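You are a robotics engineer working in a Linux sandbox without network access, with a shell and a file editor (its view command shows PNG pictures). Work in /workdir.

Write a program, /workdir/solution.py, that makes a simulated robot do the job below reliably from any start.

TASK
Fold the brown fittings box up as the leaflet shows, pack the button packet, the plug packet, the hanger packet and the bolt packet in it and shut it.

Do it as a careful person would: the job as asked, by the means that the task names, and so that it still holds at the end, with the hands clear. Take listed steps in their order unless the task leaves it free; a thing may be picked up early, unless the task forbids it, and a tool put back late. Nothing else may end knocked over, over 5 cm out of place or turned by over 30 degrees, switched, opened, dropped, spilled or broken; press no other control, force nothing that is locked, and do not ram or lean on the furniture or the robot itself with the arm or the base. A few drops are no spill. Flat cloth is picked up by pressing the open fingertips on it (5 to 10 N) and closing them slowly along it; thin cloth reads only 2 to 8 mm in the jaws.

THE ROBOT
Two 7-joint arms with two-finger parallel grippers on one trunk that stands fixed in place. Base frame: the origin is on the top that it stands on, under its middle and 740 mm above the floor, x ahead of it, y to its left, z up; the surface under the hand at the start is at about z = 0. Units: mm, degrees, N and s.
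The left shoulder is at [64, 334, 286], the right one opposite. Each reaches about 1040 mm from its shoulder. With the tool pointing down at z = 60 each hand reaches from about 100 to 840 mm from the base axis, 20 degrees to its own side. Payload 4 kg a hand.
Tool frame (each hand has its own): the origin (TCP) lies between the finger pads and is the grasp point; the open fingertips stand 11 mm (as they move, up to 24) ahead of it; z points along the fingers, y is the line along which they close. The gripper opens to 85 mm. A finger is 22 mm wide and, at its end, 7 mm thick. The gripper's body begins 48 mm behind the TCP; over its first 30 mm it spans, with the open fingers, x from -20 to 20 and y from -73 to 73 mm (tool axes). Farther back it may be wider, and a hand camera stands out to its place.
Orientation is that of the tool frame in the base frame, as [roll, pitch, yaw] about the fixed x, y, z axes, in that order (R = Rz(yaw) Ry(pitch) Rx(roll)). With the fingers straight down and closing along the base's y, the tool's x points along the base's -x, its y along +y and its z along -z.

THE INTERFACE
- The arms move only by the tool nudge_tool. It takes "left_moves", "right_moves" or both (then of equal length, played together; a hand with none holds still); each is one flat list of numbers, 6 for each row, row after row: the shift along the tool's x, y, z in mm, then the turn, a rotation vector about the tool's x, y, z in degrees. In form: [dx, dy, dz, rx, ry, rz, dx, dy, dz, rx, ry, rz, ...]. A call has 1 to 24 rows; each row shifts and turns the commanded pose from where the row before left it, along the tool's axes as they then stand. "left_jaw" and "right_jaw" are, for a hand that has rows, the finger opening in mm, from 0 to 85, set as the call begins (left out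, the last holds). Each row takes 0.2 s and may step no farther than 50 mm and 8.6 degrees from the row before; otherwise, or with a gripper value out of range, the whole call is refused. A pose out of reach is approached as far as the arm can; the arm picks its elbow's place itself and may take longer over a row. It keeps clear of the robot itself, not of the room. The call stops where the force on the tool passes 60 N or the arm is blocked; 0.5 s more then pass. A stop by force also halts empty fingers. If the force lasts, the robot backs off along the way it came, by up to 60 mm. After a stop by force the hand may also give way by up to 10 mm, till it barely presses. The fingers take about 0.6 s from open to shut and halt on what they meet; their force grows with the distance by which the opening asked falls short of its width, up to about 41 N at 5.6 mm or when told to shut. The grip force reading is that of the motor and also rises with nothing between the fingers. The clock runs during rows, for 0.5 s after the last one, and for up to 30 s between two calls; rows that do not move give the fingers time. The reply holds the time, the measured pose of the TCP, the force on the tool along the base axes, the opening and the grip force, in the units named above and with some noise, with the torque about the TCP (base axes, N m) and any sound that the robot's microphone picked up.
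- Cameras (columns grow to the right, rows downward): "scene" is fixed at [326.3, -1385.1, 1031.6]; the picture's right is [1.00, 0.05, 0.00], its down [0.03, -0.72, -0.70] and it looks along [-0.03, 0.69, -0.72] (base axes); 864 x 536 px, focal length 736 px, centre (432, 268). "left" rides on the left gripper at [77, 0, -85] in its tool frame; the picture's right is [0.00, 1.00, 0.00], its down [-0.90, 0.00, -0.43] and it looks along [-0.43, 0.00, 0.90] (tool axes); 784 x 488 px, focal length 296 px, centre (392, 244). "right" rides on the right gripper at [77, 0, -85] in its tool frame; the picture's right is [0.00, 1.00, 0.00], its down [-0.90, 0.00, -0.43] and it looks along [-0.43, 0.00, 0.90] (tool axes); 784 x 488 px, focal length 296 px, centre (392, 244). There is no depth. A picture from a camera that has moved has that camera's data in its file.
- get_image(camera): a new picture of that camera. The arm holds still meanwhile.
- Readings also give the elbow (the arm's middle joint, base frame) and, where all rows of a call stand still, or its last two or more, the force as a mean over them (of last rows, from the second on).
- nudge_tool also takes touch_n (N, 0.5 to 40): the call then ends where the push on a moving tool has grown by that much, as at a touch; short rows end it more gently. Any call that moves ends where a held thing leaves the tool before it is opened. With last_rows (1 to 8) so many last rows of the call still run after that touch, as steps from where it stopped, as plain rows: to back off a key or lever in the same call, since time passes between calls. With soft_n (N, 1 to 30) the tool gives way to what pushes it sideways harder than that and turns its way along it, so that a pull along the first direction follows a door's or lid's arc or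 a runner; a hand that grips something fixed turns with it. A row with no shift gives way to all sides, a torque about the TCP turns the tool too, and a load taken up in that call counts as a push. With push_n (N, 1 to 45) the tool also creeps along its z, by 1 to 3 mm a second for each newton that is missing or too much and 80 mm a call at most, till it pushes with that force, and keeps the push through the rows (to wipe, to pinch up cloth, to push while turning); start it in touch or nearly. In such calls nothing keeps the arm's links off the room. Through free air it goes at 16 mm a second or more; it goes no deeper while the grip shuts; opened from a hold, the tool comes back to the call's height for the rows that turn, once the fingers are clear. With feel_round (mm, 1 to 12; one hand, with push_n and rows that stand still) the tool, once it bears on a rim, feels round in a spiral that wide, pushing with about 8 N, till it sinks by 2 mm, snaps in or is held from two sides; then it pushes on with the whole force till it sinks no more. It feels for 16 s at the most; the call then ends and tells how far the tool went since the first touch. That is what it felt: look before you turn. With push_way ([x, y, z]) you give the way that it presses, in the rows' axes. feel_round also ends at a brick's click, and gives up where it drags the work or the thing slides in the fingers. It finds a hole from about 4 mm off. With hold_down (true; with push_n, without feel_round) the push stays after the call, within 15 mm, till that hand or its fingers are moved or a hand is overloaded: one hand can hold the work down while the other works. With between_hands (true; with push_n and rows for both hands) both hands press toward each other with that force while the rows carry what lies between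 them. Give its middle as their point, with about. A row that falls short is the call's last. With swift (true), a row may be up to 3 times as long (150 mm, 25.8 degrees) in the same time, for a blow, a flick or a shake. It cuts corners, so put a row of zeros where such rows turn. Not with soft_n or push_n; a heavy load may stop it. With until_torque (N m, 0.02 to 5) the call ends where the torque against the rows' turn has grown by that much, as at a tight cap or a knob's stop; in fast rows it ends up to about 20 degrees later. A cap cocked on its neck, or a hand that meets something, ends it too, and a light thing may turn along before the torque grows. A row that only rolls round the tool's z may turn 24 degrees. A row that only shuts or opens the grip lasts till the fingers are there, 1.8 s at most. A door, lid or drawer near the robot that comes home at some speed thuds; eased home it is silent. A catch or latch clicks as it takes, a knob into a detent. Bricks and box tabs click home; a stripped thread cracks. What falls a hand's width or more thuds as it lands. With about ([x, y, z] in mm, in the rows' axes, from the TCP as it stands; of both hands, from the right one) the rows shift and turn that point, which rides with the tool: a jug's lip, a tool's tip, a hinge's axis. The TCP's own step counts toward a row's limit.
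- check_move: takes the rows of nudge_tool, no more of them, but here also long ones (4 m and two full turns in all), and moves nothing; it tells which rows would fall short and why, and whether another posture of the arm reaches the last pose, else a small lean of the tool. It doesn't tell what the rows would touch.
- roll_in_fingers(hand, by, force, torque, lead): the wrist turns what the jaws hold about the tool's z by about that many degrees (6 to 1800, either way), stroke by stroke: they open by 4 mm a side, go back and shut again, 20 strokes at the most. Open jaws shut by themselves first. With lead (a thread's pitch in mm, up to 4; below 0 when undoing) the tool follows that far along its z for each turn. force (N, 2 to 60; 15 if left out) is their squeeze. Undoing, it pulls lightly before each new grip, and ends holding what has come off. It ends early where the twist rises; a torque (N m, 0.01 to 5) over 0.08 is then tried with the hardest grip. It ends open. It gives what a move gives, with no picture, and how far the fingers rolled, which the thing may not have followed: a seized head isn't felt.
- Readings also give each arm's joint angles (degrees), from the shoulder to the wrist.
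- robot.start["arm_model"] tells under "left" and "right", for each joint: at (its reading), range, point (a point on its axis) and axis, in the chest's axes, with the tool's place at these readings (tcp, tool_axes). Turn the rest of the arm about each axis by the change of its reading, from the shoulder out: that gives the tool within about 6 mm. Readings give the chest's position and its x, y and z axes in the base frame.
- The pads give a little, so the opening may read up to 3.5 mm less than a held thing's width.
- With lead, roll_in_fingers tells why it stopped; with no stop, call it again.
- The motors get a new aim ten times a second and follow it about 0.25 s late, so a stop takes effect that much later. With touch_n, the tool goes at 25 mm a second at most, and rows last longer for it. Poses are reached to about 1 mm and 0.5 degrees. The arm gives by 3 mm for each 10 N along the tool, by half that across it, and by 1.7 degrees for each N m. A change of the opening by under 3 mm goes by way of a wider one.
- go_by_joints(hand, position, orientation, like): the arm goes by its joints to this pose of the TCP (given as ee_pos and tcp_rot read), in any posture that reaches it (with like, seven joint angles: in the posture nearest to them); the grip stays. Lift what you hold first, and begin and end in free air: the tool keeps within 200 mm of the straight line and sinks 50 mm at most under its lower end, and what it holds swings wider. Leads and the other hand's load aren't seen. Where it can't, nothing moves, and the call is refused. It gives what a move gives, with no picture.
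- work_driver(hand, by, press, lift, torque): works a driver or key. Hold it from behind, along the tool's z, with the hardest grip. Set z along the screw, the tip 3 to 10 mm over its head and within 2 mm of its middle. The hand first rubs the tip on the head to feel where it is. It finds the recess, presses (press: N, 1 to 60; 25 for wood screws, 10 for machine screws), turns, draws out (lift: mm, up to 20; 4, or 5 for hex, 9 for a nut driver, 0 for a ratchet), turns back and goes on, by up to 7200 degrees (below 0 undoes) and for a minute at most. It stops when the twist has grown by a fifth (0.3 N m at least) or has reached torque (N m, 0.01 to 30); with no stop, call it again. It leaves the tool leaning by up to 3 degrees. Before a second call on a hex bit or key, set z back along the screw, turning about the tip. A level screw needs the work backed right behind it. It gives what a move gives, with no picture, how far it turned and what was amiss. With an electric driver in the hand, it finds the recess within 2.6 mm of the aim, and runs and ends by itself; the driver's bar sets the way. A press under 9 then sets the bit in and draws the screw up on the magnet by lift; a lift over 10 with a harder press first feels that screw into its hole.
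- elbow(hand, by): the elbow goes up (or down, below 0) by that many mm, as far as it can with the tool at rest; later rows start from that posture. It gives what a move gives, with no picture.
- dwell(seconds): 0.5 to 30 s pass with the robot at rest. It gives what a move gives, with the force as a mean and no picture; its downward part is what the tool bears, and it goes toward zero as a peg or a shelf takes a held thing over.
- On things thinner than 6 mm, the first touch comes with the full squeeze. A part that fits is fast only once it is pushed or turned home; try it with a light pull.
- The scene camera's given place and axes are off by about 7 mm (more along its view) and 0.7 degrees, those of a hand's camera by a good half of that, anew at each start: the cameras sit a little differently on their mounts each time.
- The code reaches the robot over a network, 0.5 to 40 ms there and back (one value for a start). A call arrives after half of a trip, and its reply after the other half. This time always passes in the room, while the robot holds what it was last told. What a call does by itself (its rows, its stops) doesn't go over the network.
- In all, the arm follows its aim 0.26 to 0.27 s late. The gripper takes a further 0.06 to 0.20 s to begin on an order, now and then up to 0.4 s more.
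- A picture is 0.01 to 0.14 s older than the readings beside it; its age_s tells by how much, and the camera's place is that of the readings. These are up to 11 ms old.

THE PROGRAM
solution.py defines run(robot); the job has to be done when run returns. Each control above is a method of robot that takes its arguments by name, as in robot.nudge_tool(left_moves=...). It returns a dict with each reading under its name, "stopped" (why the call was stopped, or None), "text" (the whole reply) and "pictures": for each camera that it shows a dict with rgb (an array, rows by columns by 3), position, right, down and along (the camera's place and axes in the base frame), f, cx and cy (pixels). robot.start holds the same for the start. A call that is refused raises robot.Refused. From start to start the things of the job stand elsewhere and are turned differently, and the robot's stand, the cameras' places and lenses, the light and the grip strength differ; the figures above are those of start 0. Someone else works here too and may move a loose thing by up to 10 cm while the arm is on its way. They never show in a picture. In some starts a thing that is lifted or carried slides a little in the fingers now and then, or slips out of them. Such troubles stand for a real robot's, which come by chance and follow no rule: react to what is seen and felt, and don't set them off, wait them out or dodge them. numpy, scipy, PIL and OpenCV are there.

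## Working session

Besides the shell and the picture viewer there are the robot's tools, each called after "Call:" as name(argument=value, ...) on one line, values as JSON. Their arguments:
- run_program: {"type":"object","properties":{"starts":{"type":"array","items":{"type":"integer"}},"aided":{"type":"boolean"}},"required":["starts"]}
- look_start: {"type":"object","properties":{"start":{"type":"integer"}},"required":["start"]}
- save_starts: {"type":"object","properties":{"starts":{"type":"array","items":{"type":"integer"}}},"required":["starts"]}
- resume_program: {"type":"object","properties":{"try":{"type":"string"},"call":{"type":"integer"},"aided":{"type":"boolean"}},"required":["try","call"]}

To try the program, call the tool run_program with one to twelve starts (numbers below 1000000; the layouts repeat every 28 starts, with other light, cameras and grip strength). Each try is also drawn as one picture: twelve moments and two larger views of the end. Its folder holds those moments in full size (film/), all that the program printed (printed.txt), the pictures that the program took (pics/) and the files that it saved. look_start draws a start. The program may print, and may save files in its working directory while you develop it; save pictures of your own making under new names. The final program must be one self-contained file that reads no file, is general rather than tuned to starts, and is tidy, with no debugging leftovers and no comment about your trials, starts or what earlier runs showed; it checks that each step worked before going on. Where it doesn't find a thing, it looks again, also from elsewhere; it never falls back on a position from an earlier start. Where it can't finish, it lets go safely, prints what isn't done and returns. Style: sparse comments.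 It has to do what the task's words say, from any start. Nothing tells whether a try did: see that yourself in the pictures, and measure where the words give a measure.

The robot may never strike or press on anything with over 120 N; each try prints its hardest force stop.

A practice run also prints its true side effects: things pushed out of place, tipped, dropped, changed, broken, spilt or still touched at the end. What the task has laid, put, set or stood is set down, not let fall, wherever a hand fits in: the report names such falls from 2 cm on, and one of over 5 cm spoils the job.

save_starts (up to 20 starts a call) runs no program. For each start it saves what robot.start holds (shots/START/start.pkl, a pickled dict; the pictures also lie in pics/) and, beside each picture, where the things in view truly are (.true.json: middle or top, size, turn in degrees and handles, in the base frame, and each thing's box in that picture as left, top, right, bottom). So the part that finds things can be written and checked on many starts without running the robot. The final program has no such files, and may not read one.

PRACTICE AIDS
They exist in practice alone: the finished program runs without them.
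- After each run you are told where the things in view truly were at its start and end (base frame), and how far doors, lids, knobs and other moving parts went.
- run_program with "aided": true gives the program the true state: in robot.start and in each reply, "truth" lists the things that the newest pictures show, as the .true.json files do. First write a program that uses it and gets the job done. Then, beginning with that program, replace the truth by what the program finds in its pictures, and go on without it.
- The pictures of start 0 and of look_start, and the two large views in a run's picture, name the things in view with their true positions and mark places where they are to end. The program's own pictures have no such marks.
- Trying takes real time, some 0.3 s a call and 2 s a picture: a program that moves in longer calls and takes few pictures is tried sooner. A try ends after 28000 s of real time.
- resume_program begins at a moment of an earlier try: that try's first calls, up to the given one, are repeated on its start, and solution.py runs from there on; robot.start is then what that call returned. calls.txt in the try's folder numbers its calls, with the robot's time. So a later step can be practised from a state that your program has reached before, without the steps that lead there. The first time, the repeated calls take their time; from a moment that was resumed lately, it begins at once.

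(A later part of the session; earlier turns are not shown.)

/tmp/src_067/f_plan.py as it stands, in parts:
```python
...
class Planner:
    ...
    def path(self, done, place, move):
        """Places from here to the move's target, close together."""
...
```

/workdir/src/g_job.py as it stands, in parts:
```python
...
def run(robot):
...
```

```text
truly, parts that move: brown fittings box right front ear turns from 90 (shut) to 0 (open) degrees: -0 at the start, -0.3 to 131 on the way, 89.6 at the end; brown fittings box inner wall turns from 90 (shut) to 0 (open) degrees: -0 at the start, -0 to 110.8 on the way, 96.7 at the end; brown fittings box wall top turns from 90 (shut) to 0 (open) degrees: -0 at the start, -0 to 97.8 on the way, 82.5 at the end; brown fittings box right side turns from 90 (shut) to 0 (open) degrees: -0 at the start, -0 to 134.3 on the way, 89.5 at the end; brown fittings box front wall turns from 90 (shut) to 0 (open) degrees: -0 at the start, -0 to 90.6 on the way, 89.5 at the end; brown fittings box right lid wing turns from 90 (shut) to 0 (open) degrees: 0 at the start, 0 to 157.7 on the way, 92.2 at the end; brown fittings box right back ear turns from 90 (shut) to 0 (open) degrees: 0 at the start, -0.4 to 150.6 on the way, 89.4 at the end; brown fittings box left front ear turns from 90 (shut) to 0 (open) degrees: -0 at the start, -0.2 to 136.3 on the way, 89.6 at the end
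Trying again: stopped in row 6 (right hand): the held thing left the tool; the commanded pose is now the measured one
Trying again: the button packet isn't between the fingers

start 103: the program ran to its end; ended at 1288 s after 638 calls; force stops 0; side effects: none; picture: runs/069_start103/film.png
truly, at the start (base frame, mm): brown fittings box middle [267.0, -402.0, 2.0], turned 81.0 degrees; button packet middle [534.0, -472.0, 10.0], turned 156.0 degrees; brown fittings box inside top [266.0, -402.0, 3.0], turned 81.0 degrees; plug packet middle [421.0, -658.0, 9.0], turned -58.0 degrees; hanger packet middle [632.0, -550.0, 9.0], turned -95.0 degrees; bolt packet middle [514.0, -758.0, 9.0], turned 61.0 degrees; brown fittings box left front ear middle [356.0, -530.0, 2.0], turned to -0.0 degrees (shut 90.0, open 0.0); brown fittings box inner wall middle [433.0, -428.0, 2.0], turned to -0.0 degrees (shut 90.0, open 0.0); brown fittings box wall top middle [404.0, -423.0, 2.0], turned to -0.0 degrees (shut 90.0, open 0.0); brown fittings box front wall middle [374.0, -419.0, 2.0], turned to -0.0 degrees (shut 90.0, open 0.0); brown fittings box left side middle [250.0, -514.0, 2.0], turned to 0.0 degrees (shut 90.0, open 0.0); box leaflet middle [529.0, -211.0, 133.0], turned -47.0 degrees; brown fittings box right front ear middle [391.0, -307.0, 2.0], turned to -0.0 degrees (shut 90.0, open 0.0); brown fittings box left back ear middle [144.0, -497.0, 2.0], turned to 0.0 degrees (shut 90.0, open 0.0); brown fittings box right side middle [285.0, -290.0, 2.0], turned to -0.0 degrees (shut 90.0, open 0.0); brown fittings box back wall middle [160.0, -386.0, 2.0], turned to -0.0 degrees (shut 90.0, open 0.0)
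truly, at the end (base frame, mm): brown fittings box middle [407.0, -438.0, 2.0], turned -179.0 degrees; button packet middle [446.0, -475.0, 13.0], turned 2.0 degrees; plug packet middle [372.0, -475.0, 12.0], turned 1.0 degrees; hanger packet middle [445.0, -413.0, 12.0], turned -178.0 degrees; bolt packet middle [369.0, -414.0, 12.0], turned 1.0 degrees; brown fittings box lid middle [407.0, -445.0, 54.0], turned to 92.4 degrees (shut 90.0, open 0.0); brown fittings box wall top middle [406.0, -360.0, 55.0], turned to 86.4 degrees (shut 90.0, open 0.0); brown fittings box front wall middle [406.0, -357.0, 28.0], turned to 89.5 degrees (shut 90.0, open 0.0); brown fittings box lid flap middle [406.0, -368.0, 32.0], turned to 87.3 degrees (shut 90.0, open 0.0); brown fittings box inner wall middle [406.0, -364.0, 29.0], turned to 92.8 degrees (shut 90.0, open 0.0); brown fittings box right front ear middle [348.0, -361.0, 28.0], turned to 89.6 degrees (shut 90.0, open 0.0); brown fittings box right lid wing middle [326.0, -444.0, 34.0], turned to 92.3 degrees (shut 90.0, open 0.0); brown fittings box back wall middle [409.0, -521.0, 28.0], turned to 87.6 degrees (shut 90.0, open 0.0); brown fittings box left lid wing middle [490.0, -441.0, 34.0], turned to 89.3 degrees (shut 90.0, open 0.0); box leaflet middle [529.0, -211.0, 133.0], turned -47.0 degrees; brown fittings box right back ear middle [351.0, -518.0, 28.0], turned to 89.4 degrees (shut 90.0, open 0.0)
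truly, parts that move: brown fittings box left front ear turns from 90 (shut) to 0 (open) degrees: -0 at the start, -0.4 to 131.5 on the way, 89.6 at the end; brown fittings box inner wall turns from 90 (shut) to 0 (open) degrees: -0 at the start, -0 to 109 on the way, 92.8 at the end; brown fittings box wall top turns from 90 (shut) to 0 (open) degrees: -0 at the start, -0 to 97.9 on the way, 86.4 at the end; brown fittings box front wall turns from 90 (shut) to 0 (open) degrees: -0 at the start, -0 to 90.7 on the way, 89.5 at the end; brown fittings box left side turns from 90 (shut) to 0 (open) degrees: 0 at the start, 0 to 134.4 on the way, 89.4 at the end; brown fittings box right front ear turns from 90 (shut) to 0 (open) degrees: -0 at the start, -0.8 to 131.5 on the way, 89.6 at the end; brown fittings box left back ear turns from 90 (shut) to 0 (open) degrees: 0 at the start, -0.4 to 152.3 on the way, 89.4 at the end; brown fittings box right side turns from 90 (shut) to 0 (open) degrees: -0 at the start, -0 to 134.6 on the way, 89.3 at the end

start 104: the program ran to its end; ended at 1482 s after 757 calls; force stops 0; side effects: none; picture: runs/069_start104/film.png
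truly, at the start (base frame, mm): brown fittings box middle [138.0, -178.0, 2.0], turned 31.0 degrees; button packet middle [474.0, -481.0, 10.0], turned -165.0 degrees; brown fittings box inside top [137.0, -177.0, 3.0], turned 31.0 degrees; plug packet middle [270.0, -378.0, 9.0], turned 96.0 degrees; hanger packet middle [323.0, -519.0, 9.0], turned -90.0 degrees; bolt packet middle [375.0, -425.0, 9.0], turned 96.0 degrees; box leaflet middle [354.0, -17.0, 133.0], turned -56.0 degrees; brown fittings box right front ear middle [291.0, -212.0, 2.0], turned to -0.0 degrees (shut 90.0, open 0.0); brown fittings box inner wall middle [225.0, -321.0, 2.0], turned to -0.0 degrees (shut 90.0, open 0.0); brown fittings box right side middle [235.0, -120.0, 2.0], turned to -0.0 degrees (shut 90.0, open 0.0); brown fittings box wall top middle [210.0, -296.0, 2.0], turned to -0.0 degrees (shut 90.0, open 0.0); brown fittings box front wall middle [194.0, -271.0, 2.0], turned to -0.0 degrees (shut 90.0, open 0.0)
truly, at the end (base frame, mm): brown fittings box middle [395.0, -344.0, 2.0], turned -168.0 degrees; button packet middle [440.0, -377.0, 13.0], turned -167.0 degrees; brown fittings box inside top [395.0, -346.0, 3.0], turned -168.0 degrees; plug packet middle [366.0, -387.0, 12.0], turned -168.0 degrees; hanger packet middle [425.0, -315.0, 12.0], turned -168.0 degrees; bolt packet middle [350.0, -329.0, 12.0], turned 12.0 degrees; brown fittings box lid middle [396.0, -351.0, 54.0], turned to 92.5 degrees (shut 90.0, open 0.0); brown fittings box wall top middle [378.0, -268.0, 55.0], turned to 84.7 degrees (shut 90.0, open 0.0); brown fittings box front wall middle [378.0, -264.0, 28.0], turned to 89.5 degrees (shut 90.0, open 0.0); brown fittings box lid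 flap middle [380.0, -276.0, 32.0], turned to 87.2 degrees (shut 90.0, open 0.0); brown fittings box inner wall middle [379.0, -271.0, 29.0], turned to 94.5 degrees (shut 90.0, open 0.0); brown fittings box right front ear middle [322.0, -280.0, 28.0], turned to 89.6 degrees (shut 90.0, open 0.0); brown fittings box back wall middle [412.0, -425.0, 28.0], turned to 87.6 degrees (shut 90.0, open 0.0); brown fittings box right lid wing middle [315.0, -365.0, 34.0], turned to 90.2 degrees (shut 90.0, open 0.0); brown fittings box left lid wing middle [475.0, -331.0, 34.0], turned to 92.2 degrees (shut 90.0, open 0.0); brown fittings box right back ear middle [355.0, -433.0, 28.0], turned to 89.5 degrees (shut 90.0, open 0.0)
truly, parts that move: brown fittings box right front ear turns from 90 (shut) to 0 (open) degrees: -0 at the start, -0.1 to 132.1 on the way, 89.6 at the end; brown fittings box inner wall turns from 90 (shut) to 0 (open) degrees: -0 at the start, -0 to 111.4 on the way, 94.5 at the end; brown fittings box right side turns from 90 (shut) to 0 (open) degrees: -0 at the start, -0 to 134.1 on the way, 89.5 at the end; brown fittings box wall top turns from 90 (shut) to 0 (open) degrees: -0 at the start, -0 to 97.4 on the way, 84.7 at the end; brown fittings box front wall turns from 90 (shut) to 0 (open) degrees: -0 at the start, -0 to 90.7 on the way, 89.5 at the end; brown fittings box right back ear turns from 90 (shut) to 0 (open) degrees: 0 at the start, -0.1 to 150.9 on the way, 89.5 at the end; brown fittings box left front ear turns from 90 (shut) to 0 (open) degrees: -0 at the start, -1 to 133.4 on the way, 89.6 at the end; brown fittings box left side turns from 90 (shut) to 0 (open) degrees: -0 at the start, -0 to 134.7 on the way, 89.5 at the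 end
Trying again: stopped (right hand): the held thing left the tool; the commanded pose is now the measured one
Trying again: the plug packet isn't between the fingers
Trying again: stopped (right hand): the held thing left the tool; the commanded pose is now the measured one

start 105: the program ran to its end; ended at 1128 s after 590 calls; force stops 0; side effects: none; picture: runs/069_start105/film.png
truly, at the start (base frame, mm): brown fittings box middle [263.0, -340.0, 2.0], turned 54.0 degrees; button packet middle [535.0, -631.0, 10.0], turned 23.0 degrees; brown fittings box inside top [262.0, -339.0, 3.0], turned 54.0 degrees; plug packet middle [588.0, -430.0, 9.0], turned 76.0 degrees; hanger packet middle [618.0, -575.0, 9.0], turned -164.0 degrees; bolt packet middle [358.0, -615.0, 9.0], turned 163.0 degrees; box leaflet middle [563.0, -135.0, 133.0], turned -40.0 degrees; brown fittings box inner wall middle [399.0, -438.0, 2.0], turned to -0.0 degrees (shut 90.0, open 0.0); brown fittings box wall top middle [375.0, -421.0, 2.0], turned to -0.0 degrees (shut 90.0, open 0.0); brown fittings box front wall middle [351.0, -403.0, 2.0], turned to -0.0 degrees (shut 90.0, open 0.0); brown fittings box left front ear middle [284.0, -494.0, 2.0], turned to -0.0 degrees (shut 90.0, open 0.0); brown fittings box right side middle [329.0, -248.0, 2.0], turned to -0.0 degrees (shut 90.0, open 0.0); brown fittings box right front ear middle [417.0, -311.0, 2.0], turned to -0.0 degrees (shut 90.0, open 0.0); brown fittings box right back ear middle [242.0, -185.0, 2.0], turned to 0.0 degrees (shut 90.0, open 0.0); brown fittings box left side middle [197.0, -431.0, 2.0], turned to -0.0 degrees (shut 90.0, open 0.0); brown fittings box right lid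 wing middle [149.0, -131.0, 2.0], turned to 0.0 degrees (shut 90.0, open 0.0)
truly, at the end (base frame, mm): brown fittings box middle [409.0, -330.0, 2.0], turned 124.0 degrees; button packet middle [400.0, -381.0, 13.0], turned 125.0 degrees; brown fittings box inside top [408.0, -331.0, 3.0], turned 124.0 degrees; plug packet middle [358.0, -318.0, 12.0], turned 124.0 degrees; hanger packet middle [450.0, -345.0, 12.0], turned -56.0 degrees; bolt packet middle [408.0, -282.0, 12.0], turned 124.0 degrees; brown fittings box lid middle [404.0, -334.0, 54.0], turned to 92.4 degrees (shut 90.0, open 0.0); brown fittings box wall top middle [474.0, -285.0, 55.0], turned to 85.3 degrees (shut 90.0, open 0.0); box leaflet middle [563.0, -135.0, 133.0], turned -40.0 degrees; brown fittings box front wall middle [477.0, -284.0, 28.0], turned to 89.5 degrees (shut 90.0, open 0.0); brown fittings box lid flap middle [468.0, -290.0, 32.0], turned to 87.3 degrees (shut 90.0, open 0.0); brown fittings box inner wall middle [471.0, -288.0, 29.0], turned to 93.9 degrees (shut 90.0, open 0.0); brown fittings box right front ear middle [442.0, -238.0, 28.0], turned to 89.6 degrees (shut 90.0, open 0.0); brown fittings box left front ear middle [507.0, -333.0, 28.0], turned to 89.6 degrees (shut 90.0, open 0.0); brown fittings box back wall middle [341.0, -376.0, 28.0], turned to 87.6 degrees (shut 90.0, open 0.0); brown fittings box left lid wing middle [452.0, -400.0, 34.0], turned to 89.8 degrees (shut 90.0, open 0.0)
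truly, parts that move: brown fittings box inner wall turns from 90 (shut) to 0 (open) degrees: -0 at the start, -0 to 111.2 on the way, 93.9 at the end; brown fittings box wall top turns from 90 (shut) to 0 (open) degrees: -0 at the start, -0.1 to 98.1 on the way, 85.3 at the end; brown fittings box front wall turns from 90 (shut) to 0 (open) degrees: -0 at the start, -0 to 90.8 on the way, 89.5 at the end; brown fittings box left front ear turns from 90 (shut) to 0 (open) degrees: -0 at the start, -0.4 to 131.8 on the way, 89.6 at the end; brown fittings box right side turns from 90 (shut) to 0 (open) degrees: -0 at the start, -0 to 134.9 on the way, 89.5 at the end; brown fittings box right front ear turns from 90 (shut) to 0 (open) degrees: -0 at the start, -1.3 to 134.3 on the way, 89.6 at the end; brown fittings box right back ear turns from 90 (shut) to 0 (open) degrees: 0 at the start, -1.2 to 151.6 on the way, 89.4 at the end; brown fittings box left side turns from 90 (shut) to 0 (open) degrees: -0 at the start, -0 to 134.4 on the way, 89.3 at the end

start 106: the program ran to its end; ended at 1552 s after 728 calls; force stops 0; side effects: none; picture: runs/069_start106/film.png
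truly, at the start (base frame, mm): brown fittings box middle [59.0, -159.0, 2.0], turned -177.0 degrees; button packet middle [209.0, 189.0, 10.0], turned -116.0 degrees; brown fittings box inside top [59.0, -161.0, 3.0], turned -177.0 degrees; plug packet middle [129.0, 163.0, 9.0], turned -84.0 degrees; hanger packet middle [9.0, 156.0, 9.0], turned -57.0 degrees; bolt packet middle [226.0, 73.0, 9.0], turned 127.0 degrees; brown fittings box left front ear middle [168.0, -47.0, 2.0], turned to -0.0 degrees (shut 90.0, open 0.0); brown fittings box left side middle [172.0, -155.0, 2.0], turned to -0.0 degrees (shut 90.0, open 0.0); brown fittings box left back ear middle [177.0, -262.0, 2.0], turned to 0.0 degrees (shut 90.0, open 0.0); brown fittings box wall top middle [53.0, -21.0, 2.0], turned to -0.0 degrees (shut 90.0, open 0.0); brown fittings box front wall middle [55.0, -51.0, 2.0], turned to -0.0 degrees (shut 90.0, open 0.0); brown fittings box inner wall middle [52.0, 8.0, 2.0], turned to -0.0 degrees (shut 90.0, open 0.0)
truly, at the end (base frame, mm): brown fittings box middle [237.0, 161.0, 2.0], turned -178.0 degrees; button packet middle [272.0, 129.0, 13.0], turned 2.0 degrees; plug packet middle [198.0, 126.0, 12.0], turned -179.0 degrees; hanger packet middle [275.0, 188.0, 12.0], turned -178.0 degrees; bolt packet middle [195.0, 185.0, 12.0], turned 1.0 degrees; brown fittings box wall top middle [235.0, 240.0, 55.0], turned to 85.3 degrees (shut 90.0, open 0.0); brown fittings box lid middle [237.0, 154.0, 54.0], turned to 92.5 degrees (shut 90.0, open 0.0); brown fittings box front wall middle [235.0, 243.0, 28.0], turned to 89.5 degrees (shut 90.0, open 0.0); brown fittings box lid flap middle [235.0, 231.0, 32.0], turned to 87.3 degrees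 (shut 90.0, open 0.0); brown fittings box inner wall middle [235.0, 236.0, 29.0], turned to 93.9 degrees (shut 90.0, open 0.0); brown fittings box left front ear middle [292.0, 241.0, 28.0], turned to 89.6 degrees (shut 90.0, open 0.0); brown fittings box left lid wing middle [319.0, 160.0, 34.0], turned to 90.1 degrees (shut 90.0, open 0.0); brown fittings box back wall middle [240.0, 79.0, 28.0], turned to 87.6 degrees (shut 90.0, open 0.0); brown fittings box left side middle [324.0, 164.0, 28.0], turned to 89.3 degrees (shut 90.0, open 0.0); brown fittings box left back ear middle [297.0, 84.0, 28.0], turned to 89.6 degrees (shut 90.0, open 0.0); brown fittings box right back ear middle [182.0, 81.0, 28.0], turned to 89.5 degrees (shut 90.0, open 0.0)
truly, parts that move: brown fittings box left front ear turns from 90 (shut) to 0 (open) degrees: -0 at the start, -0.5 to 133.1 on the way, 89.6 at the end; brown fittings box left side turns from 90 (shut) to 0 (open) degrees: -0 at the start, -0 to 134.4 on the way, 89.3 at the end; brown fittings box left back ear turns from 90 (shut) to 0 (open) degrees: 0 at the start, -0.5 to 149.9 on the way, 89.6 at the end; brown fittings box wall top turns from 90 (shut) to 0 (open) degrees: -0 at the start, -0 to 97.4 on the way, 85.3 at the end; brown fittings box front wall turns from 90 (shut) to 0 (open) degrees: -0 at the start, -0 to 90.7 on the way, 89.5 at the end; brown fittings box inner wall turns from 90 (shut) to 0 (open) degrees: -0 at the start, -0 to 110.9 on the way, 93.9 at the end; brown fittings box right front ear turns from 90 (shut) to 0 (open) degrees: -0 at the start, -0.3 to 132.3 on the way, 89.6 at the end; brown fittings box right side turns from 90 (shut) to 0 (open) degrees: -0 at the start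, -0 to 134.3 on the way, 89.8 at the end
Trying again: stopped (right hand): the held thing left the tool; the commanded pose is now the measured one

start 107: the program ran to its end; ended at 1569 s after 763 calls; force stops 0; side effects: none; picture: runs/069_start107/film.png
truly, at the start (base frame, mm): brown fittings box middle [88.0, 160.0, 2.0], turned -9.0 degrees; button packet middle [249.0, -212.0, 10.0], turned 18.0 degrees; brown fittings box inside top [89.0, 162.0, 3.0], turned -9.0 degrees; plug packet middle [186.0, -61.0, 9.0], turned 123.0 degrees; hanger packet middle [85.0, -139.0, 9.0], turned 99.0 degrees; bolt packet middle [0.0, -161.0, 9.0], turned 123.0 degrees; box leaflet middle [452.0, 125.0, 133.0], turned -92.0 degrees; brown fittings box right side middle [200.0, 142.0, 2.0], turned to -0.0 degrees (shut 90.0, open 0.0); brown fittings box right back ear middle [217.0, 248.0, 2.0], turned to 0.0 degrees (shut 90.0, open 0.0); brown fittings box right front ear middle [182.0, 36.0, 2.0], turned to -0.0 degrees (shut 90.0, open 0.0); brown fittings box right lid wing middle [224.0, 355.0, 2.0], turned to 0.0 degrees (shut 90.0, open 0.0); brown fittings box back wall middle [106.0, 267.0, 2.0], turned to -0.0 degrees (shut 90.0, open 0.0); brown fittings box front wall middle [71.0, 53.0, 2.0], turned to -0.0 degrees (shut 90.0, open 0.0)
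truly, at the end (base frame, mm): brown fittings box middle [228.0, -117.0, 2.0], turned -169.0 degrees; button packet middle [271.0, -145.0, 13.0], turned -169.0 degrees; brown fittings box inside top [228.0, -119.0, 3.0], turned -169.0 degrees; plug packet middle [196.0, -160.0, 12.0], turned 11.0 degrees; hanger packet middle [263.0, -86.0, 12.0], turned -169.0 degrees; bolt packet middle [183.0, -101.0, 12.0], turned 11.0 degrees; brown fittings box lid middle [229.0, -124.0, 54.0], turned to 92.6 degrees (shut 90.0, open 0.0); brown fittings box wall top middle [213.0, -40.0, 55.0], turned to 84.7 degrees (shut 90.0, open 0.0); brown fittings box front wall middle [212.0, -37.0, 28.0], turned to 89.5 degrees (shut 90.0, open 0.0); brown fittings box lid flap middle [214.0, -49.0, 32.0], turned to 87.2 degrees (shut 90.0, open 0.0); brown fittings box inner wall middle [213.0, -44.0, 29.0], turned to 94.5 degrees (shut 90.0, open 0.0); brown fittings box back wall middle [244.0, -199.0, 28.0], turned to 87.6 degrees (shut 90.0, open 0.0); brown fittings box left lid wing middle [309.0, -105.0, 34.0], turned to 89.9 degrees (shut 90.0, open 0.0); brown fittings box right lid wing middle [149.0, -137.0, 34.0], turned to 92.8 degrees (shut 90.0, open 0.0); brown fittings box left back ear middle [299.0, -183.0, 28.0], turned to 89.6 degrees (shut 90.0, open 0.0); brown fittings box left side middle [313.0, -101.0, 28.0], turned to 89.3 degrees (shut 90.0, open 0.0)
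truly, parts that move: brown fittings box right side turns from 90 (shut) to 0 (open) degrees: -0 at the start, -0 to 134.2 on the way, 89.5 at the end; brown fittings box right back ear turns from 90 (shut) to 0 (open) degrees: 0 at the start, -0.2 to 153.7 on the way, 89.4 at the end; brown fittings box right front ear turns from 90 (shut) to 0 (open) degrees: -0 at the start, -0.2 to 131.9 on the way, 89.6 at the end; brown fittings box right lid wing turns from 90 (shut) to 0 (open) degrees: 0 at the start, 0 to 159.1 on the way, 92.8 at the end; brown fittings box back wall turns from 90 (shut) to 0 (open) degrees: -0 at the start, -0.3 to 90.5 on the way, 87.6 at the end; brown fittings box front wall turns from 90 (shut) to 0 (open) degrees: -0 at the start, -0 to 90.8 on the way, 89.5 at the end; brown fittings box inner wall turns from 90 (shut) to 0 (open) degrees: -0 at the start, -0 to 108.2 on the way, 94.5 at the end; brown fittings box wall top turns from 90 (shut) to 0 (open) degrees: -0 at the start, -0.1 to 98.1 on the way, 84.7 at the end
Trying again: stopped (left hand): the held thing left the tool; the commanded pose is now the measured one
Trying again: stopped (left hand): the held thing left the tool; the commanded pose is now the measured one

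start 108: the program ran to its end; ended at 1475 s after 708 calls; force stops 0; side effects: none; picture: runs/069_start108/film.png
truly, at the start (base frame, mm): brown fittings box middle [69.0, 176.0, 2.0], turned 1.0 degrees; plug packet middle [248.0, -18.0, 9.0], turned -79.0 degrees; hanger packet middle [81.0, -183.0, 9.0], turned 139.0 degrees; bolt packet middle [92.0, -77.0, 9.0], turned -150.0 degrees; box leaflet middle [410.0, 152.0, 133.0], turned -87.0 degrees; brown fittings box right side middle [182.0, 178.0, 2.0], turned to -0.0 degrees (shut 90.0, open 0.0); brown fittings box right back ear middle [181.0, 285.0, 2.0], turned to 0.0 degrees (shut 90.0, open 0.0); brown fittings box right front ear middle [183.0, 70.0, 2.0], turned to -0.0 degrees (shut 90.0, open 0.0)
truly, at the end (base frame, mm): brown fittings box middle [220.0, -125.0, 2.0], turned -141.0 degrees; button packet middle [271.0, -130.0, 13.0], turned -142.0 degrees; brown fittings box inside top [221.0, -127.0, 3.0], turned -141.0 degrees; plug packet middle [217.0, -176.0, 12.0], turned -139.0 degrees; hanger packet middle [232.0, -84.0, 12.0], turned -141.0 degrees; bolt packet middle [175.0, -131.0, 12.0], turned -142.0 degrees; brown fittings box wall top middle [171.0, -64.0, 55.0], turned to 84.4 degrees (shut 90.0, open 0.0); brown fittings box lid middle [224.0, -131.0, 55.0], turned to 92.2 degrees (shut 90.0, open 0.0); brown fittings box front wall middle [169.0, -62.0, 28.0], turned to 89.5 degrees (shut 90.0, open 0.0); brown fittings box lid flap middle [176.0, -71.0, 33.0], turned to 87.5 degrees (shut 90.0, open 0.0); brown fittings box inner wall middle [173.0, -67.0, 29.0], turned to 94.8 degrees (shut 90.0, open 0.0); brown fittings box right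 front ear middle [126.0, -100.0, 28.0], turned to 89.6 degrees (shut 90.0, open 0.0); brown fittings box back wall middle [272.0, -190.0, 28.0], turned to 87.6 degrees (shut 90.0, open 0.0); brown fittings box right lid wing middle [159.0, -179.0, 34.0], turned to 92.2 degrees (shut 90.0, open 0.0); brown fittings box left lid wing middle [286.0, -77.0, 34.0], turned to 90.1 degrees (shut 90.0, open 0.0); brown fittings box right back ear middle [224.0, -223.0, 28.0], turned to 89.4 degrees (shut 90.0, open 0.0)
truly, parts that move: brown fittings box right side turns from 90 (shut) to 0 (open) degrees: -0 at the start, -0 to 134 on the way, 89.3 at the end; brown fittings box right back ear turns from 90 (shut) to 0 (open) degrees: 0 at the start, -0.1 to 151.9 on the way, 89.4 at the end; brown fittings box right front ear turns from 90 (shut) to 0 (open) degrees: -0 at the start, -0.1 to 131.2 on the way, 89.6 at the end; brown fittings box inner wall turns from 90 (shut) to 0 (open) degrees: -0 at the start, -0 to 110.5 on the way, 94.8 at the end; brown fittings box wall top turns from 90 (shut) to 0 (open) degrees: -0 at the start, -0 to 97.2 on the way, 84.4 at the end; brown fittings box front wall turns from 90 (shut) to 0 (open) degrees: -0 at the start, -0 to 90.7 on the way, 89.5 at the end; brown fittings box left front ear turns from 90 (shut) to 0 (open) degrees: -0 at the start, -0.4 to 136.5 on the way, 89.6 at the end; brown fittings box left side turns from 90 (shut) to 0 (open) degrees: -0 at the start, -0 to 134.3 on the way, 89.3 at the end
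Trying again: the card's edge slipped off the finger

start 109: the program ran to its end; ended at 1287 s after 662 calls; force stops 0; side effects: none; picture: runs/069_start109/film.png
truly, at the start (base frame, mm): brown fittings box middle [312.0, -389.0, 2.0], turned 62.0 degrees; button packet middle [386.0, -650.0, 10.0], turned 75.0 degrees; brown fittings box inside top [310.0, -389.0, 3.0], turned 62.0 degrees; plug packet middle [655.0, -510.0, 9.0], turned -12.0 degrees; hanger packet middle [550.0, -748.0, 9.0], turned -122.0 degrees; bolt packet middle [517.0, -629.0, 9.0], turned 132.0 degrees; box leaflet middle [431.0, -107.0, 133.0], turned -39.0 degrees; brown fittings box left front ear middle [354.0, -539.0, 2.0], turned to -0.0 degrees (shut 90.0, open 0.0); brown fittings box inner wall middle [460.0, -467.0, 2.0], turned to -0.0 degrees (shut 90.0, open 0.0); brown fittings box wall top middle [434.0, -454.0, 2.0], turned to -0.0 degrees (shut 90.0, open 0.0); brown fittings box front wall middle [407.0, -440.0, 2.0], turned to -0.0 degrees (shut 90.0, open 0.0); brown fittings box left side middle [259.0, -490.0, 2.0], turned to -0.0 degrees (shut 90.0, open 0.0); brown fittings box right front ear middle [459.0, -339.0, 2.0], turned to -0.0 degrees (shut 90.0, open 0.0); brown fittings box right side middle [364.0, -289.0, 2.0], turned to -0.0 degrees (shut 90.0, open 0.0); brown fittings box left back ear middle [164.0, -439.0, 2.0], turned to 0.0 degrees (shut 90.0, open 0.0); brown fittings box right back ear middle [269.0, -239.0, 2.0], turned to 0.0 degrees (shut 90.0, open 0.0)
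truly, at the end (base frame, mm): brown fittings box middle [412.0, -403.0, 2.0], turned -178.0 degrees; button packet middle [451.0, -443.0, 13.0], turned 3.0 degrees; brown fittings box inside top [412.0, -405.0, 3.0], turned -178.0 degrees; plug packet middle [375.0, -440.0, 12.0], turned 2.0 degrees; hanger packet middle [447.0, -378.0, 12.0], turned -178.0 degrees; bolt packet middle [371.0, -380.0, 12.0], turned -178.0 degrees; brown fittings box lid middle [412.0, -410.0, 54.0], turned to 92.7 degrees (shut 90.0, open 0.0); brown fittings box wall top middle [409.0, -325.0, 55.0], turned to 83.9 degrees (shut 90.0, open 0.0); brown fittings box front wall middle [409.0, -321.0, 28.0], turned to 89.5 degrees (shut 90.0, open 0.0); brown fittings box lid flap middle [410.0, -333.0, 32.0], turned to 87.1 degrees (shut 90.0, open 0.0); brown fittings box inner wall middle [410.0, -329.0, 29.0], turned to 95.3 degrees (shut 90.0, open 0.0); brown fittings box right front ear middle [352.0, -326.0, 28.0], turned to 89.6 degrees (shut 90.0, open 0.0); brown fittings box back wall middle [414.0, -486.0, 28.0], turned to 87.6 degrees (shut 90.0, open 0.0); brown fittings box right lid wing middle [330.0, -409.0, 34.0], turned to 91.9 degrees (shut 90.0, open 0.0); brown fittings box right back ear middle [356.0, -483.0, 28.0], turned to 89.5 degrees (shut 90.0, open 0.0); brown fittings box left lid wing middle [494.0, -405.0, 34.0], turned to 89.9 degrees (shut 90.0, open 0.0)
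truly, parts that move: brown fittings box left front ear turns from 90 (shut) to 0 (open) degrees: -0 at the start, -1.3 to 132.4 on the way, 89.6 at the end; brown fittings box inner wall turns from 90 (shut) to 0 (open) degrees: -0 at the start, -0 to 108.1 on the way, 95.3 at the end; brown fittings box wall top turns from 90 (shut) to 0 (open) degrees: -0 at the start, -0 to 97.9 on the way, 83.9 at the end; brown fittings box front wall turns from 90 (shut) to 0 (open) degrees: -0 at the start, -0 to 90.6 on the way, 89.5 at the end; brown fittings box left side turns from 90 (shut) to 0 (open) degrees: -0 at the start, -0 to 134.9 on the way, 89.4 at the end; brown fittings box right front ear turns from 90 (shut) to 0 (open) degrees: -0 at the start, -0.5 to 130.6 on the way, 89.6 at the end; brown fittings box right side turns from 90 (shut) to 0 (open) degrees: -0 at the start, -0 to 134.4 on the way, 89.3 at the end; brown fittings box left back ear turns from 90 (shut) to 0 (open) degrees: 0 at the start, -1.3 to 150.3 on the way, 89.4 at the end
Trying again: something was in the right hand's way

start 110: the program ran to its end; ended at 1296 s after 653 calls; force stops 0; side effects: none; picture: runs/069_start110/film.png
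truly, at the start (base frame, mm): brown fittings box middle [249.0, -397.0, 2.0], turned 26.0 degrees; button packet middle [530.0, -722.0, 10.0], turned 124.0 degrees; brown fittings box inside top [248.0, -396.0, 3.0], turned 26.0 degrees; plug packet middle [521.0, -513.0, 9.0], turned -147.0 degrees; hanger packet middle [518.0, -406.0, 9.0], turned -155.0 degrees; bolt packet middle [435.0, -638.0, 9.0], turned 145.0 degrees; box leaflet middle [437.0, -85.0, 133.0], turned -38.0 degrees; brown fittings box right front ear middle [397.0, -445.0, 2.0], turned to -0.0 degrees (shut 90.0, open 0.0); brown fittings box right side middle [351.0, -348.0, 2.0], turned to -0.0 degrees (shut 90.0, open 0.0); brown fittings box wall top middle [309.0, -522.0, 2.0], turned to -0.0 degrees (shut 90.0, open 0.0); brown fittings box front wall middle [296.0, -495.0, 2.0], turned to -0.0 degrees (shut 90.0, open 0.0); brown fittings box inner wall middle [322.0, -548.0, 2.0], turned to -0.0 degrees (shut 90.0, open 0.0); brown fittings box right lid wing middle [247.0, -160.0, 2.0], turned to 0.0 degrees (shut 90.0, open 0.0); brown fittings box right back ear middle [303.0, -251.0, 2.0], turned to 0.0 degrees (shut 90.0, open 0.0); brown fittings box left front ear middle [194.0, -544.0, 2.0], turned to -0.0 degrees (shut 90.0, open 0.0); brown fittings box back wall middle [201.0, -300.0, 2.0], turned to -0.0 degrees (shut 90.0, open 0.0)
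truly, at the end (base frame, mm): brown fittings box middle [408.0, -346.0, 2.0], turned 175.0 degrees; button packet middle [443.0, -388.0, 13.0], turned -4.0 degrees; brown fittings box inside top [408.0, -348.0, 3.0], turned 175.0 degrees; plug packet middle [370.0, -380.0, 12.0], turned 175.0 degrees; hanger packet middle [447.0, -327.0, 12.0], turned 175.0 degrees; bolt packet middle [374.0, -320.0, 12.0], turned -5.0 degrees; brown fittings box lid middle [408.0, -353.0, 54.0], turned to 92.9 degrees (shut 90.0, open 0.0); brown fittings box wall top middle [415.0, -268.0, 55.0], turned to 86.4 degrees (shut 90.0, open 0.0); brown fittings box front wall middle [415.0, -264.0, 28.0], turned to 89.5 degrees (shut 90.0, open 0.0); brown fittings box inner wall middle [414.0, -271.0, 29.0], turned to 92.8 degrees (shut 90.0, open 0.0); brown fittings box lid flap middle [414.0, -276.0, 31.0], turned to 86.9 degrees (shut 90.0, open 0.0); box leaflet middle [437.0, -85.0, 133.0], turned -38.0 degrees; brown fittings box right front ear middle [357.0, -263.0, 28.0], turned to 89.6 degrees (shut 90.0, open 0.0); brown fittings box back wall middle [402.0, -428.0, 28.0], turned to 87.7 degrees (shut 90.0, open 0.0); brown fittings box left lid wing middle [489.0, -356.0, 33.0], turned to 91.4 degrees (shut 90.0, open 0.0); brown fittings box right lid wing middle [327.0, -343.0, 33.0], turned to 90.9 degrees (shut 90.0, open 0.0)
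truly, parts that move: brown fittings box right front ear turns from 90 (shut) to 0 (open) degrees: -0 at the start, -0.3 to 131.6 on the way, 89.6 at the end; brown fittings box right side turns from 90 (shut) to 0 (open) degrees: -0 at the start, -0 to 134.3 on the way, 89.4 at the end; brown fittings box wall top turns from 90 (shut) to 0 (open) degrees: -0 at the start, -0.1 to 96.6 on the way, 86.4 at the end; brown fittings box front wall turns from 90 (shut) to 0 (open) degrees: -0 at the start, -0 to 90.7 on the way, 89.5 at the end; brown fittings box inner wall turns from 90 (shut) to 0 (open) degrees: -0 at the start, -0 to 108.9 on the way, 92.8 at the end; brown fittings box right lid wing turns from 90 (shut) to 0 (open) degrees: 0 at the start, 0 to 157.1 on the way, 90.9 at the end; brown fittings box right back ear turns from 90 (shut) to 0 (open) degrees: 0 at the start, -0.4 to 152.5 on the way, 89.4 at the end; brown fittings box left front ear turns from 90 (shut) to 0 (open) degrees: -0 at the start, -0.8 to 134.8 on the way, 89.6 at the end

start 111: the program ran to its end; ended at 1184 s after 624 calls; force stops 0; side effects: none; picture: runs/069_start111/film.png
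truly, at the start (base frame, mm): brown fittings box middle [234.0, 205.0, 2.0], turned -170.0 degrees; button packet middle [348.0, 463.0, 10.0], turned 152.0 degrees; brown fittings box inside top [235.0, 203.0, 3.0], turned -170.0 degrees; plug packet middle [191.0, 644.0, 9.0], turned -29.0 degrees; hanger packet middle [385.0, 687.0, 9.0], turned -126.0 degrees; bolt packet middle [236.0, 515.0, 9.0], turned -16.0 degrees; brown fittings box left lid wing middle [372.0, 11.0, 2.0], turned to 0.0 degrees (shut 90.0, open 0.0); brown fittings box left back ear middle [364.0, 118.0, 2.0], turned to 0.0 degrees (shut 90.0, open 0.0); brown fittings box lid middle [270.0, -3.0, 2.0], turned to 0.0 degrees (shut 90.0, open 0.0); brown fittings box back wall middle [253.0, 98.0, 2.0], turned to -0.0 degrees (shut 90.0, open 0.0); brown fittings box lid flap middle [287.0, -100.0, 2.0], turned to 0.0 degrees (shut 90.0, open 0.0); brown fittings box left side middle [346.0, 224.0, 2.0], turned to -0.0 degrees (shut 90.0, open 0.0); brown fittings box right lid wing middle [170.0, -24.0, 2.0], turned to 0.0 degrees (shut 90.0, open 0.0); brown fittings box right back ear middle [141.0, 80.0, 2.0], turned to 0.0 degrees (shut 90.0, open 0.0); brown fittings box left front ear middle [328.0, 330.0, 2.0], turned to -0.0 degrees (shut 90.0, open 0.0); brown fittings box right side middle [123.0, 186.0, 2.0], turned to -0.0 degrees (shut 90.0, open 0.0)
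truly, at the end (base frame, mm): brown fittings box middle [271.0, -255.0, 2.0], turned -10.0 degrees; brown fittings box inside top [272.0, -253.0, 3.0], turned -10.0 degrees; brown fittings box wall top middle [257.0, -332.0, 55.0], turned to 83.9 degrees (shut 90.0, open 0.0); brown fittings box lid middle [273.0, -248.0, 54.0], turned to 93.0 degrees (shut 90.0, open 0.0); brown fittings box front wall middle [257.0, -335.0, 28.0], turned to 89.5 degrees (shut 90.0, open 0.0); brown fittings box inner wall middle [258.0, -328.0, 29.0], turned to 95.3 degrees (shut 90.0, open 0.0); brown fittings box lid flap middle [259.0, -324.0, 31.0], turned to 86.8 degrees (shut 90.0, open 0.0); brown fittings box right front ear middle [314.0, -342.0, 28.0], turned to 89.6 degrees (shut 90.0, open 0.0); brown fittings box right lid wing middle [353.0, -265.0, 33.0], turned to 90.2 degrees (shut 90.0, open 0.0); brown fittings box back wall middle [286.0, -173.0, 28.0], turned to 87.7 degrees (shut 90.0, open 0.0); brown fittings box left lid wing middle [192.0, -236.0, 33.0], turned to 92.2 degrees (shut 90.0, open 0.0); brown fittings box right side middle [357.0, -270.0, 28.0], turned to 89.4 degrees (shut 90.0, open 0.0); brown fittings box right back ear middle [342.0, -187.0, 28.0], turned to 89.5 degrees (shut 90.0, open 0.0); brown fittings box left side middle [186.0, -239.0, 28.0], turned to 89.4 degrees (shut 90.0, open 0.0)
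truly, parts that move: brown fittings box left lid wing turns from 90 (shut) to 0 (open) degrees: 0 at the start, 0 to 158 on the way, 92.2 at the end; brown fittings box left back ear turns from 90 (shut) to 0 (open) degrees: 0 at the start, -1.1 to 152.4 on the way, 89.6 at the end; brown fittings box lid turns from 90 (shut) to 0 (open) degrees: 0 at the start, -5 to 93 on the way, 93 at the end; brown fittings box back wall turns from 90 (shut) to 0 (open) degrees: -0 at the start, -0.2 to 90.5 on the way, 87.7 at the end; brown fittings box lid flap turns from 90 (shut) to 0 (open) degrees: 0 at the start, 0 to 114.8 on the way, 86.8 at the end; brown fittings box left side turns from 90 (shut) to 0 (open) degrees: -0 at the start, -0 to 134.9 on the way, 89.4 at the end; brown fittings box right lid wing turns from 90 (shut) to 0 (open) degrees: 0 at the start, 0 to 156.2 on the way, 90.2 at the end; brown fittings box right back ear turns from 90 (shut) to 0 (open) degrees: 0 at the start, -1 to 153.7 on the way, 89.5 at the end
Trying again: stopped (left hand): the held thing left the tool; the commanded pose is now the measured one
```

```bash
cd /workdir; cat dev/mont.py; ls runs/069_start111/pics/*.png | tail -12; ls runs/069_start101/pics/*.png | tail -12; ls runs/069_start111/film
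```

```text
import sys,glob,cv2,numpy as np
k=float(sys.argv[1]); n=int(sys.argv[2]); fs=[f for a in sys.argv[3:] for f in sorted(glob.glob('/workdir/runs/'+a))]
ims=[cv2.resize(cv2.imread(f),(int(784*k),int(488*k)),interpolation=cv2.INTER_AREA) for f in fs]
for f,im in zip(fs,ims): cv2.putText(im,f.split('/')[3][4:]+' '+f.split('/')[-1][:-4],(3,12),0,.4,(0,255,255))
while len(ims)%n: ims.append(ims[0]*0)
cv2.imwrite('/workdir/pics/v.png',np.vstack([np.hstack(ims[i:i+n]) for i in range(0,len(ims),n)]))
runs/069_start111/pics/602_left.png
runs/069_start111/pics/609_left.png
runs/069_start111/pics/610_scene.png
runs/069_start111/pics/617_left.png
runs/069_start111/pics/618_scene.png
runs/069_start111/pics/622_right.png
runs/069_start111/pics/623_scene.png
runs/069_start111/pics/635_left.png
runs/069_start111/pics/636_right.png
runs/069_start111/pics/637_scene.png
runs/069_start111/pics/658_left.png
runs/069_start111/pics/659_scene.png
runs/069_start101/pics/676_right.png
runs/069_start101/pics/682_right.png
runs/069_start101/pics/683_scene.png
runs/069_start101/pics/692_left.png
runs/069_start101/pics/693_scene.png
runs/069_start101/pics/696_left.png
runs/069_start101/pics/697_scene.png
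runs/069_start101/pics/708_right.png
runs/069_start101/pics/709_left.png
runs/069_start101/pics/710_scene.png
runs/069_start101/pics/731_right.png
runs/069_start101/pics/732_scene.png
00_0s.png
01_106s.png
02_191s.png
03_277s.png
04_441s.png
05_552s.png
06_656s.png
07_820s.png
08_970s.png
09_1062s.png
10_1125s.png
11_1184s.png
```

```bash
cd /workdir && python3 - <<'EOF'
import glob,os,subprocess
a=[];b=[]
for s in range(100,112):
    p=sorted(glob.glob(f'runs/069_start{s}/pics/*.png'),key=lambda f:int(os.path.basename(f).split('_')[0]))
    a.append(p[-9][5:]); b.append(p[-2][5:])
subprocess.run(['python3','dev/mont.py','0.5','4']+a); os.rename('pics/v.png','pics/v_packed.png')
subprocess.run(['python3','dev/mont.py','0.5','4']+b); os.rename('pics/v.png','pics/v_shut.png')
EOF
```

```text
(no output)
```

View /workdir/pics/v_packed.png

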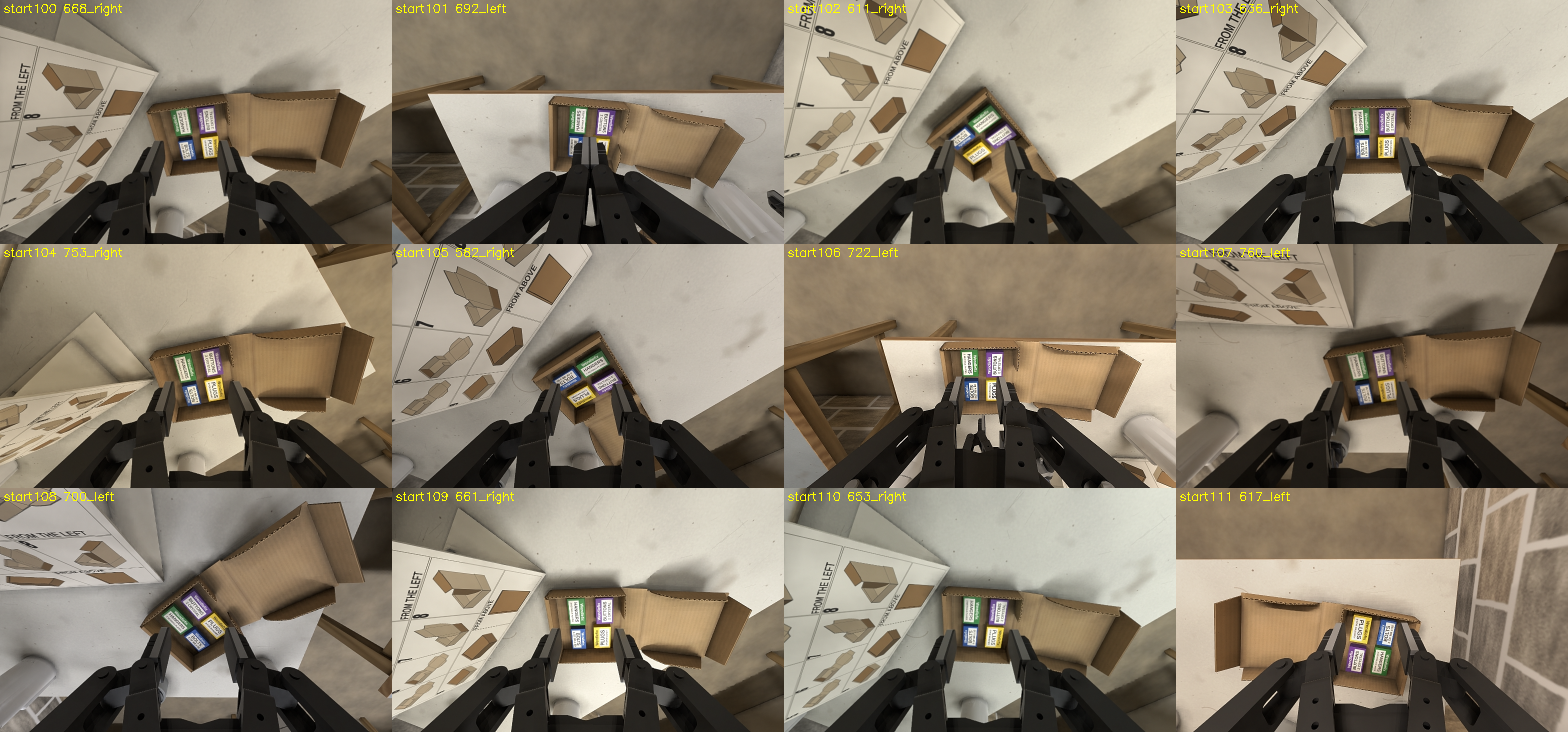

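View /workdir/pics/v_shut.png

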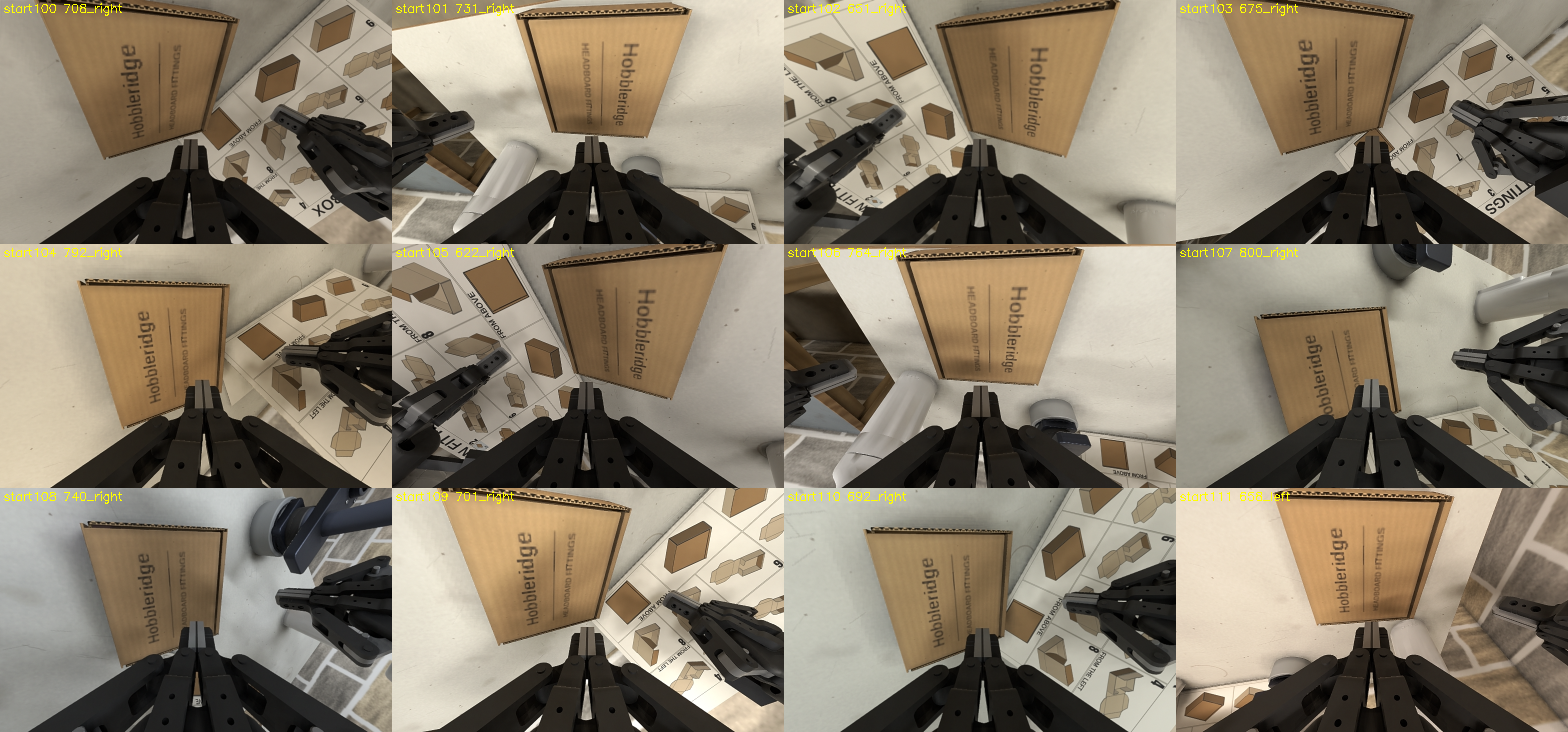

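```bash
cd /workdir && cmp solution.py dev/final_069.py
for s in 102 104 106 107 109 111; do echo == $s; cat runs/069_start$s/printed.txt | cut -c1-160; grep -n -i 'thud\|crack' runs/069_start$s/calls.txt | cut -c1-160; done; sed -n 1,3p runs/069_start102/calls.txt | cut -c1-300
```

```text
== 102
Trying again: stopped in row 6 (right hand): the held thing left the tool; the commanded pose is now the measured one
Trying again: the button packet isn't between the fingers
== 104
Trying again: stopped (right hand): the held thing left the tool; the commanded pose is now the measured one
Trying again: the plug packet isn't between the fingers
Trying again: stopped (right hand): the held thing left the tool; the commanded pose is now the measured one
== 106
Trying again: stopped (right hand): the held thing left the tool; the commanded pose is now the measured one
== 107
Trying again: stopped (left hand): the held thing left the tool; the commanded pose is now the measured one
Trying again: stopped (left hand): the held thing left the tool; the commanded pose is now the measured one
== 109
Trying again: something was in the right hand's way
== 111
Trying again: stopped (left hand): the held thing left the tool; the commanded pose is now the measured one
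1 1.7 s nudge_tool
2 4.0 s nudge_tool
3 5.2 s go_by_joints
```

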